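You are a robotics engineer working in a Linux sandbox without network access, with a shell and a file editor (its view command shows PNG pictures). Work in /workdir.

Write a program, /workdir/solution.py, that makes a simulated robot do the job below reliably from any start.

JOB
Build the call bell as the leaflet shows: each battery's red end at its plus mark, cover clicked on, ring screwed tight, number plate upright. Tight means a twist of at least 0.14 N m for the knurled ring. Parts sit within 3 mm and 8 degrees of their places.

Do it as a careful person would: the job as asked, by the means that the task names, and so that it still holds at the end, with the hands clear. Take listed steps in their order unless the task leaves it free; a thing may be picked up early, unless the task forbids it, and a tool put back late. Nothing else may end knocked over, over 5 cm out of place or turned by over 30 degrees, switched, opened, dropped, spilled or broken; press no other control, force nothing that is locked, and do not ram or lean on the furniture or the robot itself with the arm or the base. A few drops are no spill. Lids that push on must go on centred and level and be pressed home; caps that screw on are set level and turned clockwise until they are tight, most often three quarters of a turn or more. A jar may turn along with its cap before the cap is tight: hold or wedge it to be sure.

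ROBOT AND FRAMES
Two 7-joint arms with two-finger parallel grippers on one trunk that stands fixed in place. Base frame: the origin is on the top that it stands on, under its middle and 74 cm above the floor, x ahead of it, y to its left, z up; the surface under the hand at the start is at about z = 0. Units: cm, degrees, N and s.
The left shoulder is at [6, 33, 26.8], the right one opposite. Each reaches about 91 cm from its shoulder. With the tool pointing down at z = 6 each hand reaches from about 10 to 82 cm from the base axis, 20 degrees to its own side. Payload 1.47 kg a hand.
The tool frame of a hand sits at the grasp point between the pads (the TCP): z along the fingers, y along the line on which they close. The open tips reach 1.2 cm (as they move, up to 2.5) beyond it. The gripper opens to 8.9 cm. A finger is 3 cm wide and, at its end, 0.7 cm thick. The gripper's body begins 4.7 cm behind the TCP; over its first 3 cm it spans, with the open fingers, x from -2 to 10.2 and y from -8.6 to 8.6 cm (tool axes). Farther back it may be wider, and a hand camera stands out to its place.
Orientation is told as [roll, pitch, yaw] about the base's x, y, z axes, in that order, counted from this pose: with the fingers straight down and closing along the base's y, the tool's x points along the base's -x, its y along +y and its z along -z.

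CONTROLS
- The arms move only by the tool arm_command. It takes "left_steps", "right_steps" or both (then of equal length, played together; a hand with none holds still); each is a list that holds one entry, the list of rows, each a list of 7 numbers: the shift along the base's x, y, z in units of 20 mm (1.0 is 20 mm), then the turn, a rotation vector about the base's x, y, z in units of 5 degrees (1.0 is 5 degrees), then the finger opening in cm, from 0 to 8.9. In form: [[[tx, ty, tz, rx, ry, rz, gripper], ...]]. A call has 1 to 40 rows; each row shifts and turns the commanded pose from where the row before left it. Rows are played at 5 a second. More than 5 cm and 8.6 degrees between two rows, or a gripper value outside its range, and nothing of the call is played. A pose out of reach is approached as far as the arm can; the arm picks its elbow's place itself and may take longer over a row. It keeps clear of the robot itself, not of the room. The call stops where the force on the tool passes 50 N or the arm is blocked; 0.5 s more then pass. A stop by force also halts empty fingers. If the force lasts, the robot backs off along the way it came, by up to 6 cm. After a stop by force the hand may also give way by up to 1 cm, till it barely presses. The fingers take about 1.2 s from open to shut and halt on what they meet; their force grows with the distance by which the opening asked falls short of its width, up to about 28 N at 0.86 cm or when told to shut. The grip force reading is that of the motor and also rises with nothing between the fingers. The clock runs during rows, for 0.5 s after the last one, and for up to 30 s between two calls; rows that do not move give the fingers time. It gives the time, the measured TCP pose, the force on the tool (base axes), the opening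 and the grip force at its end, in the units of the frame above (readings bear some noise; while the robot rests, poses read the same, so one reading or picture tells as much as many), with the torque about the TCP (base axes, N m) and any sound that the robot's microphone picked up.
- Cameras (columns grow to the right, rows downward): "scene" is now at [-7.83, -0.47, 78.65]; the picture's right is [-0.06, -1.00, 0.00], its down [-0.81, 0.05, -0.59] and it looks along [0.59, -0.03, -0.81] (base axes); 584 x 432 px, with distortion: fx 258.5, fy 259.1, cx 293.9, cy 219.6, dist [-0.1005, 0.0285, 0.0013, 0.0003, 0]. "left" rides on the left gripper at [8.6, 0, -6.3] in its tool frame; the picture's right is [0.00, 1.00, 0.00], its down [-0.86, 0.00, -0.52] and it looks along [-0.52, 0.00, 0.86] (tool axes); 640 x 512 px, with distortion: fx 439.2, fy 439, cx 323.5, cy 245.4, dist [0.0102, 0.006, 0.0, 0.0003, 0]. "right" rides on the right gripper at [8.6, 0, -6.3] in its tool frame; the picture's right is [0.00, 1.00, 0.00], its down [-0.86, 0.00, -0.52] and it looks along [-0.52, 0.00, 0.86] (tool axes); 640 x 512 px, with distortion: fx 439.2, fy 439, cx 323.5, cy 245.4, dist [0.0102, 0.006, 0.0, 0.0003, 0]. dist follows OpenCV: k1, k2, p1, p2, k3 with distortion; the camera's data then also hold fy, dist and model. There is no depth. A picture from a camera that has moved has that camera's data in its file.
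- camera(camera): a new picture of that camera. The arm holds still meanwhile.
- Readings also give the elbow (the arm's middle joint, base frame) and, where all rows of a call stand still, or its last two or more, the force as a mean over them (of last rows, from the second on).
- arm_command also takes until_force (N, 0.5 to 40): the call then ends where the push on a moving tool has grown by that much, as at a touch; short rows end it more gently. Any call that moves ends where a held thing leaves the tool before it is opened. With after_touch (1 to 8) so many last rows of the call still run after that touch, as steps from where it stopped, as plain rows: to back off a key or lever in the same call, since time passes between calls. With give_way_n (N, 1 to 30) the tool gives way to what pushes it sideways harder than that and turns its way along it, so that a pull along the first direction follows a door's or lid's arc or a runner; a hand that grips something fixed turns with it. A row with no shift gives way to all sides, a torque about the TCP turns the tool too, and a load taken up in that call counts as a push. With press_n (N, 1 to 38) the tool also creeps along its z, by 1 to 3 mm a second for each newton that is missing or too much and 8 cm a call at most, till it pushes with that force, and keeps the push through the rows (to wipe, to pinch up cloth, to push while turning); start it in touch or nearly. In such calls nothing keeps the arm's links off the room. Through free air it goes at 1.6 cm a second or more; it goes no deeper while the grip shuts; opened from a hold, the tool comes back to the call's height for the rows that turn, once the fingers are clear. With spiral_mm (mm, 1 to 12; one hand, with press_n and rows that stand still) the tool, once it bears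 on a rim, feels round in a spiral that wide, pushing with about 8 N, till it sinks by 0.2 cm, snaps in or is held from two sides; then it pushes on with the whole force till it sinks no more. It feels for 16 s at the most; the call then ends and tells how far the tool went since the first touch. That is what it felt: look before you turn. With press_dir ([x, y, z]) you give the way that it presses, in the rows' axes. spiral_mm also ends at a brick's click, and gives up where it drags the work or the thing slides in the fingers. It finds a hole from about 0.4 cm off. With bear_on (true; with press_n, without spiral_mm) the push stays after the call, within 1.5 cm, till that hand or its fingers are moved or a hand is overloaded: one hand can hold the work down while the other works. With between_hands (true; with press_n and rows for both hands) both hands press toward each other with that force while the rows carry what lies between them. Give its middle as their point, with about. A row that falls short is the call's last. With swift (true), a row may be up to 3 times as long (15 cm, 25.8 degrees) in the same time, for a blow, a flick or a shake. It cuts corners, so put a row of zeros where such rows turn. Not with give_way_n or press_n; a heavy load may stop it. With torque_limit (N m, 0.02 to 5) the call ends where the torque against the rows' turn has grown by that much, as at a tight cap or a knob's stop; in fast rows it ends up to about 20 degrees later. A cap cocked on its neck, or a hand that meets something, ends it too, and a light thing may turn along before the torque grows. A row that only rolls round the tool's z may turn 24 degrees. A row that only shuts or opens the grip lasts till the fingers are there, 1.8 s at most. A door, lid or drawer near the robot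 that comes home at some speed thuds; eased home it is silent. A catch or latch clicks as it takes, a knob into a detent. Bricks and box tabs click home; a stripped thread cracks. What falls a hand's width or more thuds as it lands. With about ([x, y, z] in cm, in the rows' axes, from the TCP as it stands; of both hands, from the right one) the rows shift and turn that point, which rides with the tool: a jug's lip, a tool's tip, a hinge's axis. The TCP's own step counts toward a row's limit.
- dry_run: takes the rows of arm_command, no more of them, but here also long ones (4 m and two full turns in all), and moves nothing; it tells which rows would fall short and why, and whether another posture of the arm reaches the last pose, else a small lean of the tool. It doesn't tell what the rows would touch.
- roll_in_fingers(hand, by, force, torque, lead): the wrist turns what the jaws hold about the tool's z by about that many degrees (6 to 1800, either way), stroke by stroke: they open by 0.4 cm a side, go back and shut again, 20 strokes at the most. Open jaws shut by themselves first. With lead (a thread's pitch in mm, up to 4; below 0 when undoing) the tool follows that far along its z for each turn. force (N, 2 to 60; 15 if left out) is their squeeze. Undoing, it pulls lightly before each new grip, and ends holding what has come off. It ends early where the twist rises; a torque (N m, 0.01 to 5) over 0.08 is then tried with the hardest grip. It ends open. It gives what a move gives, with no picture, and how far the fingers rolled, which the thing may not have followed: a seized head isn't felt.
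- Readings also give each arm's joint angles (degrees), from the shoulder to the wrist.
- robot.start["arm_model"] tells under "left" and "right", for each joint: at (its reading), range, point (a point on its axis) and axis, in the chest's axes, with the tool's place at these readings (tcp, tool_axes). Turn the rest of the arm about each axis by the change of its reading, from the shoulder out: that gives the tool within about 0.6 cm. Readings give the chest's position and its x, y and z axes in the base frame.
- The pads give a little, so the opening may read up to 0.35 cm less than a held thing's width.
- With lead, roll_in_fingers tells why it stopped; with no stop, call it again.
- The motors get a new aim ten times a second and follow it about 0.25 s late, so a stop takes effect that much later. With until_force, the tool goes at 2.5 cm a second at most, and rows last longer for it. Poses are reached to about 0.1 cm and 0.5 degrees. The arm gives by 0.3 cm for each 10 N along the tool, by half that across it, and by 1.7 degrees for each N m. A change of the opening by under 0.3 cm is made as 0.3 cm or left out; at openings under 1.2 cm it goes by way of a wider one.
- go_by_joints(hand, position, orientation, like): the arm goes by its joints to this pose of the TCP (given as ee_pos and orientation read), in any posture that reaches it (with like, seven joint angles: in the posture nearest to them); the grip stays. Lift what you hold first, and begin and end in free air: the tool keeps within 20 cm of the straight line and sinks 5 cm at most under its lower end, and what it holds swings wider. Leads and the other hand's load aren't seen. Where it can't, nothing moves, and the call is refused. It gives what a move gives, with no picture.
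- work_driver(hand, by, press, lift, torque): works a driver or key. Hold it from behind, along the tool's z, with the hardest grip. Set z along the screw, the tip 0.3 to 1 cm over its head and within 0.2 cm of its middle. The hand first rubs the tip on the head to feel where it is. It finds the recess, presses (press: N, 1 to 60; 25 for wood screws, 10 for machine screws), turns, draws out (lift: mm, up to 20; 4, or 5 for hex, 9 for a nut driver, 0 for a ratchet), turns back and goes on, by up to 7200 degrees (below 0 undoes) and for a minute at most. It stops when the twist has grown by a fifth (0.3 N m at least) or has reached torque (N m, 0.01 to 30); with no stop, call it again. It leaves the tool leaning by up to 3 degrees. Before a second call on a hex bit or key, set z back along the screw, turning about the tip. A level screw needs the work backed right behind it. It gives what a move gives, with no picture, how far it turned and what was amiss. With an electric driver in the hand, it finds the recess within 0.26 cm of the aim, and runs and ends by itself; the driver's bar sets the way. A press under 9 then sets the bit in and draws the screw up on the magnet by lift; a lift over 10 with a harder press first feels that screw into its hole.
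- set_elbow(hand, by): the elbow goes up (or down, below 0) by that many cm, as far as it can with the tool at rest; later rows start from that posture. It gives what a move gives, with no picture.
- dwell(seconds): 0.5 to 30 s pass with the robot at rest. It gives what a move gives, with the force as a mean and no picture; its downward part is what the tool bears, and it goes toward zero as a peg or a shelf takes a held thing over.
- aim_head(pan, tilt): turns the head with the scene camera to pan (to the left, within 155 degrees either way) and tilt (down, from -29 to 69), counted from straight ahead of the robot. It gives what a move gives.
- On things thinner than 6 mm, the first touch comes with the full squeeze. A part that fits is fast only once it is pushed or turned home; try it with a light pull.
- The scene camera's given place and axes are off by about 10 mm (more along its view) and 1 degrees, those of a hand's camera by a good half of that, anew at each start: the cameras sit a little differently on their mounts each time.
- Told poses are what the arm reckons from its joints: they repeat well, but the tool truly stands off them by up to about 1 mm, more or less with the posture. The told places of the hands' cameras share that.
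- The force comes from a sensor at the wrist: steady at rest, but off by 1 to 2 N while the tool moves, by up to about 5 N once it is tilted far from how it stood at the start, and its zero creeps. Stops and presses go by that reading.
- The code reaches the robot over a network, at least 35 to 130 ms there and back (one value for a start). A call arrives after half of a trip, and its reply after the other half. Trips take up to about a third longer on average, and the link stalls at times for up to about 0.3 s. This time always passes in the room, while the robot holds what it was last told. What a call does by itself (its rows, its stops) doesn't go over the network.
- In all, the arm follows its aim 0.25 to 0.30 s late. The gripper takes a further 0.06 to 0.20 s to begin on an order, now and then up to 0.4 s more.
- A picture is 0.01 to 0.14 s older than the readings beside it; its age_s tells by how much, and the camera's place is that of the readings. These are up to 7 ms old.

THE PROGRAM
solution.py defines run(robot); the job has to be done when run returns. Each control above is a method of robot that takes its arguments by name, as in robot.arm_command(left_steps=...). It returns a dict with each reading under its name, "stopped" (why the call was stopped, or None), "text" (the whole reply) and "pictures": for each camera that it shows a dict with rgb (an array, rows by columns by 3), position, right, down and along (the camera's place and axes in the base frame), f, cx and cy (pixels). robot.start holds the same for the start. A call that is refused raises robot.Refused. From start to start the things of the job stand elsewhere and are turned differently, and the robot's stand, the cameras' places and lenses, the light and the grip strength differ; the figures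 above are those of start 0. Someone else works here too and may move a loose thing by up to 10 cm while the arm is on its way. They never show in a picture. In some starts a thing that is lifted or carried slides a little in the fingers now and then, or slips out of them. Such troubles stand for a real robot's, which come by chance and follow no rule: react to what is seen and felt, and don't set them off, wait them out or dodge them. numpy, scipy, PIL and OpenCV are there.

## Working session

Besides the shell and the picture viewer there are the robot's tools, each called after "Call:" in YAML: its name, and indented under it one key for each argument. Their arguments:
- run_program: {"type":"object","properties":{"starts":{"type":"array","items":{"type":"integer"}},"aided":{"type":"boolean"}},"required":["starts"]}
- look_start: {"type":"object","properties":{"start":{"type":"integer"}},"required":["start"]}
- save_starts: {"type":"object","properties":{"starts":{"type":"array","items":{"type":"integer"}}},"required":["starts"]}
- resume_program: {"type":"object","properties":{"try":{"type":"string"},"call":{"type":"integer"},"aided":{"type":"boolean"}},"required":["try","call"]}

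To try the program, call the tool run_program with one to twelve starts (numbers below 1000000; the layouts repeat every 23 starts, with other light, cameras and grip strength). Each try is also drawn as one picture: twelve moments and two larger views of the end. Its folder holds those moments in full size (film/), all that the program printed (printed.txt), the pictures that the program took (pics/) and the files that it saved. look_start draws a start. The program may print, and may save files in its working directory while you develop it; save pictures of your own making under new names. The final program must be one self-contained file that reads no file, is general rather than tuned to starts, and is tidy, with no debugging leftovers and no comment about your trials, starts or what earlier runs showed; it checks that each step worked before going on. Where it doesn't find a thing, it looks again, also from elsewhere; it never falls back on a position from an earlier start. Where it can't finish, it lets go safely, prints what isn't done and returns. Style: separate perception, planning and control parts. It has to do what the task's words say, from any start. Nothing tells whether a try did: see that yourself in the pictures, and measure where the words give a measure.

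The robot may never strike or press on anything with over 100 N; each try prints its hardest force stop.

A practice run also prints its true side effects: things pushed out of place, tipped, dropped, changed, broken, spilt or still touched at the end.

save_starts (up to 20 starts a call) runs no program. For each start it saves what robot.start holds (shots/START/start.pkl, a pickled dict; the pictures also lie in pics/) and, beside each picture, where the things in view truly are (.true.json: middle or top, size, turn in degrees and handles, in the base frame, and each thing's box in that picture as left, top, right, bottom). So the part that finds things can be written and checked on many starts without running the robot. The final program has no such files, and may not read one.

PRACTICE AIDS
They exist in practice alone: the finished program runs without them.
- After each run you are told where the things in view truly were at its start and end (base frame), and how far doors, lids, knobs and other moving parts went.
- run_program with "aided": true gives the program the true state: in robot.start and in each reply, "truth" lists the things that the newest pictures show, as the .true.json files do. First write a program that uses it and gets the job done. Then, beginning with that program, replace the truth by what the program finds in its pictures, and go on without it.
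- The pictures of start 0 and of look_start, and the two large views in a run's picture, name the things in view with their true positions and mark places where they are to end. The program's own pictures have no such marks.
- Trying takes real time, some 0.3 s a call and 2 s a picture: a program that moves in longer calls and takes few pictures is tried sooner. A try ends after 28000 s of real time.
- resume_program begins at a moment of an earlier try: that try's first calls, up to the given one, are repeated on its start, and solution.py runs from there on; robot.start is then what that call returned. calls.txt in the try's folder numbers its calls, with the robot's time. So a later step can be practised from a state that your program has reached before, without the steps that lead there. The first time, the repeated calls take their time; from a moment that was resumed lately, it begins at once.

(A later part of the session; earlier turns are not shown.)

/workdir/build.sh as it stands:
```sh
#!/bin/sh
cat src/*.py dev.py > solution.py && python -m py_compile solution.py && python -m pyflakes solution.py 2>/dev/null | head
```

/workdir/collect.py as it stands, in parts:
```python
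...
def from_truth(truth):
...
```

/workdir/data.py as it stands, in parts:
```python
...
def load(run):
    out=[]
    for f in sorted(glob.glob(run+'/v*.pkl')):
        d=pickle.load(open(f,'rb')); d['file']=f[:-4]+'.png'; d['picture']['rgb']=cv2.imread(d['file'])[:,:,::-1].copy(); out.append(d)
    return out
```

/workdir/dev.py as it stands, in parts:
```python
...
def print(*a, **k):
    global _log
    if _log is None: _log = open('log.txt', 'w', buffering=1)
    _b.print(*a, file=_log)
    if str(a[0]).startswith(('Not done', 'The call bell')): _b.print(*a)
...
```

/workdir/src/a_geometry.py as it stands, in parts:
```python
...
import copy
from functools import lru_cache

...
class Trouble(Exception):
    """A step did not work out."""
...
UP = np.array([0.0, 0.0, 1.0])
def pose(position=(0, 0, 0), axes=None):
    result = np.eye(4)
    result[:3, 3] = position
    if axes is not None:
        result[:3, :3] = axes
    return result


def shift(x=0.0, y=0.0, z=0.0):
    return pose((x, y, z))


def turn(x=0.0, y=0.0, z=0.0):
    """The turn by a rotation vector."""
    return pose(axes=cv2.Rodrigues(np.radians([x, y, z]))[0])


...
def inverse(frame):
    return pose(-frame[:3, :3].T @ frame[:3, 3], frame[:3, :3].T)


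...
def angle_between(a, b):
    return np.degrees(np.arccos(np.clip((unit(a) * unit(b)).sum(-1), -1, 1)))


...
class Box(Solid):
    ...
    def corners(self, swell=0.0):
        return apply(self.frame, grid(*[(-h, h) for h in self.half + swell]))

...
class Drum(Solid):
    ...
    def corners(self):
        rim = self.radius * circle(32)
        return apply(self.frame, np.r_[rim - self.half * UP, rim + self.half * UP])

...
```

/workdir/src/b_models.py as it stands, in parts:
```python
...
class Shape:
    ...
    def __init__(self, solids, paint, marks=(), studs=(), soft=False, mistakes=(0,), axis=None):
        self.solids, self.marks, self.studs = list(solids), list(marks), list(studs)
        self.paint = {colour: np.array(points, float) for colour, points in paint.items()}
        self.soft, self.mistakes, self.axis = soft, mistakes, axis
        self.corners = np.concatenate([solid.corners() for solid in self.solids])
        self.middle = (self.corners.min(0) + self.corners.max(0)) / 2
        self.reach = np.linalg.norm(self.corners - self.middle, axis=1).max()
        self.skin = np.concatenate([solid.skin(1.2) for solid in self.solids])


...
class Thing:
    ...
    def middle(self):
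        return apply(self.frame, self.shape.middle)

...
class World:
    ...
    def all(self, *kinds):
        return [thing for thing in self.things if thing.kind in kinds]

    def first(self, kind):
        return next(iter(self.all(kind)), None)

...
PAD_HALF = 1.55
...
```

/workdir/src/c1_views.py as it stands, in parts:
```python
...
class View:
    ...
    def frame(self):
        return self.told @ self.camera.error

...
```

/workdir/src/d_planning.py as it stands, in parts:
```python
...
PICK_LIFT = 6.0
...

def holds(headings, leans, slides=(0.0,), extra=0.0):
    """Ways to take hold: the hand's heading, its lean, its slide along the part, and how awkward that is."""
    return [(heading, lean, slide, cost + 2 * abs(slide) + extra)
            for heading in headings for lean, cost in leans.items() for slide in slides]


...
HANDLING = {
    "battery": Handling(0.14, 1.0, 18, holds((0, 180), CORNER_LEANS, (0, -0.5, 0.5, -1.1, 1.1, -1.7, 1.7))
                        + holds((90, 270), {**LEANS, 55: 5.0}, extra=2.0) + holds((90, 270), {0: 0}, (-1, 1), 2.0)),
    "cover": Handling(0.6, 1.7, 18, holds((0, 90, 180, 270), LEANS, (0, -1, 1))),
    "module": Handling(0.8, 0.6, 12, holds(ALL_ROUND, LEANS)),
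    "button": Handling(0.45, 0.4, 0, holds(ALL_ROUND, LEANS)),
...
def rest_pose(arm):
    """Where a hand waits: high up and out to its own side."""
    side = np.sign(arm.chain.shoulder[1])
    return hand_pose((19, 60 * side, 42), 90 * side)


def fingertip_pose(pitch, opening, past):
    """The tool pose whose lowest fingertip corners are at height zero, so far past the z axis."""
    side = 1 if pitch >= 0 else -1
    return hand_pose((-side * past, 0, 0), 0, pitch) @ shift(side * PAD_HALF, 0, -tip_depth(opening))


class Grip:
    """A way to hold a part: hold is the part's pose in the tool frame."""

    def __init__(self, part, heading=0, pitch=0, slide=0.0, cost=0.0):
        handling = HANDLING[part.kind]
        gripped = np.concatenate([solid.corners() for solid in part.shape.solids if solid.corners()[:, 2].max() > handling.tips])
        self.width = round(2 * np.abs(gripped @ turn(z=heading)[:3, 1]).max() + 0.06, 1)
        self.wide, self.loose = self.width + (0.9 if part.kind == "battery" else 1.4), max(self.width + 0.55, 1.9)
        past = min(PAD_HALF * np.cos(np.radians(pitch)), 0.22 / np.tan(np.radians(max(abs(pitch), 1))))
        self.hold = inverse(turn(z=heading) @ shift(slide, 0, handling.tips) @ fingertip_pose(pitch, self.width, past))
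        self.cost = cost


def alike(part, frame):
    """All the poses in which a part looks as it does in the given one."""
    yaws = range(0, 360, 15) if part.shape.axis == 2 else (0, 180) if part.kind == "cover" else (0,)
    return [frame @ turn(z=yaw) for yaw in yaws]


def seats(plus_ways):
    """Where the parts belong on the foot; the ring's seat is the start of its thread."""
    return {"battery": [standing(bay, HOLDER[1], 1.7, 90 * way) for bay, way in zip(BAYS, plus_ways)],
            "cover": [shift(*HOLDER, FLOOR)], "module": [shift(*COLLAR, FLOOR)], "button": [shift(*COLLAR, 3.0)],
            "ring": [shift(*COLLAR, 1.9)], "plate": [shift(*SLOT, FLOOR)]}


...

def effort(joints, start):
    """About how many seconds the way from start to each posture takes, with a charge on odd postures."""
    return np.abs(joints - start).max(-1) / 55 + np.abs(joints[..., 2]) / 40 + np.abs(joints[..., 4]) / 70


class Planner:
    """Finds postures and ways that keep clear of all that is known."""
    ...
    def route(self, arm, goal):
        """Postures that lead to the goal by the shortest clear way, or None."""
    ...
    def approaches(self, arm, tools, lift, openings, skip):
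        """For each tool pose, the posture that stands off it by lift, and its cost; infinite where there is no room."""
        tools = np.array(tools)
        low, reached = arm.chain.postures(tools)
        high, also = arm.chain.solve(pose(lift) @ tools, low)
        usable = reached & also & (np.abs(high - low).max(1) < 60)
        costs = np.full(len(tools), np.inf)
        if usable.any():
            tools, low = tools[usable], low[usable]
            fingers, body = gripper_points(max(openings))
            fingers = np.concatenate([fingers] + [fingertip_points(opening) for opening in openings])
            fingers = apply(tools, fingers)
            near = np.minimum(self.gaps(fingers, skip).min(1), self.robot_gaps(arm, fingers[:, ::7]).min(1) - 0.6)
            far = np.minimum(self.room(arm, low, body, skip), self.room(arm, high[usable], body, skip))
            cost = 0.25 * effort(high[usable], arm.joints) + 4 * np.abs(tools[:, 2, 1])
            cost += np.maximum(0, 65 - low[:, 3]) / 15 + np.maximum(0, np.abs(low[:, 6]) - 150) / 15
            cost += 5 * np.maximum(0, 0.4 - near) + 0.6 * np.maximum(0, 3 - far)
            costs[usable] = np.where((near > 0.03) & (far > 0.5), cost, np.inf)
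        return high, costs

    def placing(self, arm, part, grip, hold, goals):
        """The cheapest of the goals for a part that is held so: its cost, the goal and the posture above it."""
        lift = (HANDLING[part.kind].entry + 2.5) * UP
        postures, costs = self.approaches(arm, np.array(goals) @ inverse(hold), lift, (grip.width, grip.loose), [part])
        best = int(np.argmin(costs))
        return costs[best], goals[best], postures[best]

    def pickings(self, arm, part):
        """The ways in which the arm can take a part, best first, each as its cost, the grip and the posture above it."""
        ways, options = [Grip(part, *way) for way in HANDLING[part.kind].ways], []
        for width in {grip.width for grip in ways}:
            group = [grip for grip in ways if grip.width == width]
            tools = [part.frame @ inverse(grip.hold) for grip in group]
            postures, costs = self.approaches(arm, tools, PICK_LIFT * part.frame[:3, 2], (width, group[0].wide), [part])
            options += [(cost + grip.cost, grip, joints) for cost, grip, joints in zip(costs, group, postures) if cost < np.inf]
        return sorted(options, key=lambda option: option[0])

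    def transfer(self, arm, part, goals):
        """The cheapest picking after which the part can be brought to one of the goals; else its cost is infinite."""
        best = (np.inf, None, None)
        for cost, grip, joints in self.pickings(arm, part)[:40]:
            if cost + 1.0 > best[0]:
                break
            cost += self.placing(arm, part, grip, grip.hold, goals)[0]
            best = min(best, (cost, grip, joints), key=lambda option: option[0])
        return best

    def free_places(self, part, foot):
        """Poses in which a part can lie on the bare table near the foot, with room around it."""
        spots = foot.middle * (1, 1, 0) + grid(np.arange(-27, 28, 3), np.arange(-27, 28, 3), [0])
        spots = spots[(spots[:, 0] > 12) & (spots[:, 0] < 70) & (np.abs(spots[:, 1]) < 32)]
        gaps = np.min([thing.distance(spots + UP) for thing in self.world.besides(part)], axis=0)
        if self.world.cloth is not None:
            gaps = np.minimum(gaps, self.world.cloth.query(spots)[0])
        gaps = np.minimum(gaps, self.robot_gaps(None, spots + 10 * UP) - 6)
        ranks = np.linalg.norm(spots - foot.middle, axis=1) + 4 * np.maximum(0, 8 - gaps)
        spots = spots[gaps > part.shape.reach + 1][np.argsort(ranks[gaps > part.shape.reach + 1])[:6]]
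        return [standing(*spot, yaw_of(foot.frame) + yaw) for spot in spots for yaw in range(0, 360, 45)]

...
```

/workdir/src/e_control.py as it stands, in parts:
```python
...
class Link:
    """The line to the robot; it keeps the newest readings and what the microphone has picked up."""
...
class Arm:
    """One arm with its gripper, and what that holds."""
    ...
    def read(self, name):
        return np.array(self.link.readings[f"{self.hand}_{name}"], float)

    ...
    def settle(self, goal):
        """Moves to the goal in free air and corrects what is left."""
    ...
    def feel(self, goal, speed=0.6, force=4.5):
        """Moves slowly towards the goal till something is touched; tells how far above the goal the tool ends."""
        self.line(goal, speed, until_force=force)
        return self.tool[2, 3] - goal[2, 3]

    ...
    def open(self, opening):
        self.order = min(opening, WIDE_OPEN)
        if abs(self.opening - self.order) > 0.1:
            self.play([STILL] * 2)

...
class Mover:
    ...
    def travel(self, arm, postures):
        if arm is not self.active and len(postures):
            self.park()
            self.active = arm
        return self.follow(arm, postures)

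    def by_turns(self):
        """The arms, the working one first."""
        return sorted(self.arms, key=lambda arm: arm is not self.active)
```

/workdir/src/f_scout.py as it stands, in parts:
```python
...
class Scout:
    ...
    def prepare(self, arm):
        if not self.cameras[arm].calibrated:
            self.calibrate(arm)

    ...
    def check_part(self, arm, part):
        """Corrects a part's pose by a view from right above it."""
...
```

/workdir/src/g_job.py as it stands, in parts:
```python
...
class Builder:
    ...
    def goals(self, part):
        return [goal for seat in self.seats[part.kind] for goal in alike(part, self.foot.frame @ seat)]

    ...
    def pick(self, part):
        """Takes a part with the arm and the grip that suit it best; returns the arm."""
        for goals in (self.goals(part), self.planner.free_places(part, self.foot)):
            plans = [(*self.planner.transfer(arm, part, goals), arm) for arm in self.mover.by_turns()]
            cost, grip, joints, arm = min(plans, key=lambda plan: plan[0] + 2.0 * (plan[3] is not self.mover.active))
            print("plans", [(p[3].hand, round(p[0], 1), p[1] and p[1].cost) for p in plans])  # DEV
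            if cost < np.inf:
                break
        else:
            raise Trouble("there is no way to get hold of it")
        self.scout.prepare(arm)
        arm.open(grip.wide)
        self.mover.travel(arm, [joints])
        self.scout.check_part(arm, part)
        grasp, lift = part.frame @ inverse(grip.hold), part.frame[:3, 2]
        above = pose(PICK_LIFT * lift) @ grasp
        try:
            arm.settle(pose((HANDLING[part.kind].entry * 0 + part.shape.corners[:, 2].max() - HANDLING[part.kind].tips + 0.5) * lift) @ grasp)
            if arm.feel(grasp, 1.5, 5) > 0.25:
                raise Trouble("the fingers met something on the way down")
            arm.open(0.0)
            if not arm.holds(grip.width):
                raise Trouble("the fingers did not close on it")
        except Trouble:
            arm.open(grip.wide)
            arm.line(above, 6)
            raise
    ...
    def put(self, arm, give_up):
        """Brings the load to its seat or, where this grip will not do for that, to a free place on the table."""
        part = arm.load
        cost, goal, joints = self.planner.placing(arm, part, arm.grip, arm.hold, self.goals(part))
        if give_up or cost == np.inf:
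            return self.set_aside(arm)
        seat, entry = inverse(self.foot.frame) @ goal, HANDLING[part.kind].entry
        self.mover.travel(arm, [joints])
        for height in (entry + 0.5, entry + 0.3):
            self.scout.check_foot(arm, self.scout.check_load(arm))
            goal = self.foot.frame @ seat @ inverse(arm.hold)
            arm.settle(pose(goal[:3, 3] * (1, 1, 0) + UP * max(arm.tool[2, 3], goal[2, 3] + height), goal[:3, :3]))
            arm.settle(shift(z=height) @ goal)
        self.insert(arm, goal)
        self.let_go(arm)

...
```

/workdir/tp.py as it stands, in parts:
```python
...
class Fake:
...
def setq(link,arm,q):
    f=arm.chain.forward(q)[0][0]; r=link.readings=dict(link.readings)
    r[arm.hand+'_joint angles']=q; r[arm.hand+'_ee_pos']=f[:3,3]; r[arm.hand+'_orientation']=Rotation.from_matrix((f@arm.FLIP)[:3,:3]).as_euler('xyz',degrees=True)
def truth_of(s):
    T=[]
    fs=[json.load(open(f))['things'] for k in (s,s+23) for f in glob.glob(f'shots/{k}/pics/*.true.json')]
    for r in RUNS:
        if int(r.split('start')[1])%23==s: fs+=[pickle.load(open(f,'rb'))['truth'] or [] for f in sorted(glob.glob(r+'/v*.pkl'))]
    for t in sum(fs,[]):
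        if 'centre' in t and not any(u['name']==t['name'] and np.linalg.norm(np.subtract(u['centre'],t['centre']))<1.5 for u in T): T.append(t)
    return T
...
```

```bash
cd /workdir && python - <<'E'
p='src/d_planning.py'; s=open(p).read()
i=s.index('    def pickings('); j=s.index('    def free_places(')
s=s[:i]+'''    def pickings(self, arm, part):
        """The ways in which the arm can take a part, best first."""
        ways, picks = [Grip(part, *way) for way in HANDLING[part.kind].ways], []
        for openings in {(grip.width, grip.wide) for grip in ways}:
            group = [grip for grip in ways if (grip.width, grip.wide) == openings]
            tools = [part.frame @ grip.grasp for grip in group]
            postures, costs = self.approaches(arm, tools, PICK_LIFT * part.frame[:3, 2], openings, [part])
            picks += [Pick(cost + grip.cost, arm, grip, joints) for cost, grip, joints in zip(costs, group, postures)]
        return by_cost(picks)

    def transfers(self, arms, part, goals, asides):
        """The picks after which a part can go to one of the goals, or at least aside, best first.

        The first of the arms is preferred.
        """
        plans = []
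        for pick in by_cost(pick._replace(cost=pick.cost + 2.0 * (arm is not arms[0]))
                            for arm in arms for pick in self.pickings(arm, part))[:50]:
            if len(plans) > 3 and pick.cost + 0.5 > plans[3].cost:
                break
            cost = self.placing(pick.arm, part, pick.grip, pick.grip.hold, goals)[0]
            if cost > 6 and asides:
                cost = min(cost, 6 + self.placing(pick.arm, part, pick.grip, pick.grip.hold, asides)[0])
            plans = by_cost(plans + [pick._replace(cost=pick.cost + cost)])
        return plans

'''+s[j:]
s=s.replace('''def effort(joints, start):''','''Pick = namedtuple("Pick", "cost arm grip joints")


def by_cost(picks):
    return sorted((pick for pick in picks if pick.cost < np.inf), key=lambda pick: pick.cost)


def effort(joints, start):''')
s=s.replace("cost = 0.25 * effort(high[usable], arm.joints) + 4 * np.abs(tools[:, 2, 1])","cost = 0.25 * effort(high[usable], arm.joints) + 4 * np.abs(tools[:, 2, 1]) + 1.5 * (np.abs(low[:, 4]) > 90)")
s=s.replace('''def holds(headings, leans, slides=(0.0,), extra=0.0):
    """Ways to take hold: the hand's heading, its lean, its slide along the part, and how awkward that is."""
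    return [(heading, lean, slide, cost + 2 * abs(slide) + extra)
            for heading in headings for lean, cost in leans.items() for slide in slides]''','''def holds(headings, leans, slides=(0.0,), skews=(0,), extra=0.0):
    """Ways to take hold: the hand's heading, lean, slide along the part and skew, and how awkward that is."""
    return [(heading, lean, slide, skew, cost + 2 * abs(slide) + abs(skew) / 5 + extra)
            for heading in headings for lean, cost in leans.items() for slide in slides for skew in skews]''')
s=s.replace('''holds((90, 270), {0: 0}, (-1, 1), 2.0))''','''holds((90, 270), {0: 0}, (-1, 1), extra=2.0)
                        + holds((0, 180), {34: 1, 44: 2, -25: 2}, (0, -1.1, 1.1), (-22, 22)))''')
i=s.index('class Grip:'); j=s.index('def alike')
s=s[:i]+'''class Grip:
    """A way to hold a part: grasp is the tool's pose in the part's frame, hold the part's in the tool's afterwards.

    They differ by the skew, which the fingers take out as they close. The fingers come down wide and let go loose.
    """

    def __init__(self, part, heading=0, pitch=0, slide=0.0, skew=0, cost=0.0):
        tips = HANDLING[part.kind].tips
        gripped = np.concatenate([solid.corners() for solid in part.shape.solids if solid.corners()[:, 2].max() > tips])
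        self.width = round(2 * np.abs(gripped @ turn(z=heading)[:3, 1]).max() + 0.06, 1)
        self.wide = self.width + (0.9 if part.kind == "battery" else 1.4) + abs(skew) / 20
        self.loose = max(self.width + 0.55, 1.9)
        past = min(PAD_HALF * np.cos(np.radians(pitch)), 0.22 / np.tan(np.radians(max(abs(pitch), 1))))
        spot, hand = turn(z=heading) @ shift(slide, 0, tips), fingertip_pose(pitch, self.width, past)
        self.grasp, self.hold, self.cost = spot @ turn(z=skew) @ hand, inverse(spot @ hand), cost


'''+s[j:]
open(p,'w').write(s)
p='src/a_geometry.py'; s=open(p).read()
s=s.replace("from functools","from collections import namedtuple\nfrom functools")
open(p,'w').write(s)
p='src/g_job.py'; s=open(p).read()
i=s.index('        for goals in (self.goals(part)'); j=s.index('            if arm.feel(grasp, 1.5, 5) > 0.25:')
s=s[:i]+'''        plans = self.planner.transfers(self.mover.by_turns(), part, self.goals(part), self.planner.free_places(part, self.foot))
        print("plans", [(p.arm.hand, round(p.cost, 1), p.grip.cost) for p in plans[:4]])  # DEV
        for _, arm, grip, joints in plans[:6]:
            try:
                self.scout.prepare(arm)
                arm.open(grip.wide)
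                self.mover.travel(arm, [joints])
                break
            except NoWay:
                continue
        else:
            raise Trouble("there is no way to get hold of it")
        self.scout.check_part(arm, part)
        grasp, lift = part.frame @ grip.grasp, part.frame[:3, 2]
        above = pose(PICK_LIFT * lift) @ grasp
        try:
            arm.settle(pose((part.shape.top - HANDLING[part.kind].tips + 0.5) * lift) @ grasp)
'''+s[j:]
s=s.replace("part.shape.corners[:, 2].max()","part.shape.top")
s=s.replace("        if give_up or cost == np.inf:","        if give_up or cost > 7 and part.kind != \"plate\" or cost == np.inf:")
open(p,'w').write(s)
p='src/b_models.py'; s=open(p).read()
s=s.replace("        self.reach = np.linalg","        self.top = self.corners[:, 2].max()\n        self.reach = np.linalg")
open(p,'w').write(s)
E
cat > t2.py <<'E'
from tp import *
for s in map(int,sys.argv[1:]):
    st=pickle.load(open(f'shots/{s}/start.pkl','rb')); link=Link(Fake(st)); arms=[Arm(link,h) for h in('left','right')]
    T=truth_of(s); w=from_truth(T); w.unseen=0; P=Planner(w,arms); t0=time.time()
    for a in arms: a.rest=a.chain.postures(rest_pose(a)[None])[0][0]; setq(link,a,a.rest)
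    foot=w.first('foot'); S=seats([1,-1])
    for p in w.all('battery'):
        if abs(p.frame[2,3]-.8)<.05: p.frame[2,3]=1
        if p.middle[0]>21: continue
        line='%d %s'%(s,p.middle[:2].round())
        for c,a,g,q in P.transfers(arms,p,[foot.frame@x for x in S['battery']],P.free_places(p,foot))[:3]:
            line+=' | %s %.1f w%.1f p%.0f c%.1f %s r%s'%(a.hand[0],c,g.wide,angle_between(g.hold[:3,2],-UP),g.cost,'FLIP' if abs(q[4])>80 else '',len(P.route(a,q) or []))
        print(line,'%.0fs'%(time.time()-t0),flush=True)
E
export OMP_NUM_THREADS=1; (python t2.py 2 4 5 7 > /tmp/o1 2>&1 &  python t2.py 9 14 16 18 > /tmp/o2 2>&1; wait); cat /tmp/o1 /tmp/o2; ./build.sh
```

```text
2 [14. -9.] | l 5.1 w2.3 p25 c0.0  r3 | l 6.0 w2.3 p17 c1.0  r3 | l 6.1 w2.3 p25 c1.0  r3 5s
2 [ 17. -29.] | l 5.7 w2.3 p25 c1.5  r3 | l 6.7 w2.3 p25 c2.5  r3 | l 7.0 w2.3 p25 c2.5  r3 7s
4 [20. 26.] | l 5.7 w2.3 p25 c1.5  r1 | r 6.3 w2.3 p25 c0.0  r3 | l 6.7 w2.3 p25 c2.5  r1 2s
4 [7. 3.] 3s
5 [ 12. -23.] | l 13.3 w2.3 p25 c2.2  r3 | l 13.5 w2.3 p25 c3.4  r3 | l 14.9 w2.3 p25 c3.7  r4 5s
5 [ 16. -34.] | l 11.7 w3.4 p25 c6.4  r3 | l 15.3 w2.3 p17 c4.2  r3 | l 16.6 w2.3 p17 c5.4  r3 7s
7 [19. 26.] | l 6.4 w2.3 p25 c0.0 FLIP r3 | r 7.3 w2.3 p25 c0.0  r3 | l 7.4 w2.3 p25 c1.0 FLIP r3 2s
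9 [20. 15.] | l 10.6 w2.3 p44 c3.0 FLIP r0 | l 11.9 w2.3 p44 c4.2  r2 | l 13.1 w2.3 p25 c2.2  r2 11s
14 [ 7. 20.] | r 8.9 w2.3 p34 c0.8  r4 | r 9.0 w2.3 p25 c1.5  r3 | r 9.0 w2.3 p34 c1.8  r4 4s
14 [ 2. 13.] | l 10.2 w2.3 p17 c1.0 FLIP r5 | l 12.7 w2.3 p17 c2.0 FLIP r5 | l 15.2 w2.3 p17 c2.0 FLIP r5 13s
16 [19. 20.] | r 16.4 w5.8 p0 c4.0  r2 | r 16.5 w5.8 p0 c4.0  r2 2s
18 [13. 22.] | r 6.6 w2.3 p25 c0.0  r3 | r 7.5 w2.3 p25 c1.0  r3 | l 7.6 w2.3 p25 c0.0 FLIP r4 3s
18 [5. 9.] | l 8.2 w2.3 p25 c1.5 FLIP r3 | l 8.8 w2.3 p17 c2.0 FLIP r3 | l 9.5 w2.3 p25 c2.5 FLIP r3 6s
```

Call:
run_program:
  starts: [0,3]

```text
start 0: the program ran to its end; ended at 433 s after 311 calls; force stops 0; side effects: none; picture: runs/017_start0/film.png
truly, at the start (base frame, cm): call bell foot middle [55.2, 5.6, 1.4], turned 95.0 degrees; bell battery middle [38.1, 6.1, 1.7], turned -65.0 degrees; bell battery middle [29.3, 11.2, 1.7], turned 174.0 degrees; radio module middle [69.4, 4.3, 2.1], turned -167.0 degrees; bell button middle [65.6, 11.3, 1.8], turned 20.0 degrees; table number plate middle [73.5, -0.6, 4.0], turned -178.0 degrees; battery cover middle [33.6, -0.7, 2.1], turned -89.0 degrees; knurled ring middle [82.7, 3.6, 1.9], turned 12.0 degrees; call bell leaflet middle [54.4, -17.6, 13.3], turned 176.0 degrees; battery board middle [31.3, 5.9, 0.9], turned 174.0 degrees; bell parts board middle [73.3, 6.9, 1.0], turned -178.0 degrees
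truly, at the end (base frame, cm): call bell foot middle [55.0, 5.7, 1.4], turned 95.0 degrees; bell button middle [56.6, 2.2, 3.8], turned -1.0 degrees; table number plate middle [73.5, -0.6, 4.0], turned -178.0 degrees; battery cover middle [55.9, 9.5, 2.5], turned -85.0 degrees; knurled ring middle [82.7, 3.6, 1.9], turned 12.0 degrees
Not done: ring, plate (the ring could not be fitted)

start 3: the program ran to its end; ended at 79 s after 40 calls; force stops 0; side effects: bell cell1 is still touched; picture: runs/017_start3/film.png
truly, at the start (base frame, cm): call bell foot middle [49.2, 17.4, 1.4], turned 174.0 degrees; bell battery middle [35.1, 23.2, 1.7], turned -148.0 degrees; bell battery middle [27.6, 18.4, 1.7], turned -175.0 degrees; radio module middle [63.9, 25.8, 2.1], turned -149.0 degrees; bell button middle [78.9, 13.9, 1.8], turned 67.0 degrees; table number plate middle [71.4, 9.9, 4.0], turned -176.0 degrees; battery cover middle [34.5, 10.4, 2.1], turned -64.0 degrees; knurled ring middle [71.0, 16.4, 2.1], turned -176.0 degrees; call bell leaflet middle [52.9, -6.4, 13.3], turned -176.0 degrees; battery board middle [30.5, 13.6, 0.9], turned -175.0 degrees; bell parts board middle [70.9, 17.4, 1.0], turned -176.0 degrees
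truly, at the end (base frame, cm): call bell foot middle [49.2, 17.4, 1.4], turned 174.0 degrees; bell battery middle [35.1, 23.2, 1.7], turned -148.0 degrees; bell battery middle [19.0, 58.9, 39.7], turned -180.0 degrees; radio module middle [63.9, 25.8, 2.1], turned -149.0 degrees; bell button middle [78.9, 13.9, 1.8], turned 67.0 degrees; table number plate middle [71.4, 9.9, 4.0], turned -176.0 degrees; battery cover middle [34.5, 10.4, 2.1], turned -64.0 degrees; knurled ring middle [71.0, 16.4, 2.1], turned -176.0 degrees
Not done: battery, battery, cover, module, button, ring, plate (the battery could not be fitted)
```

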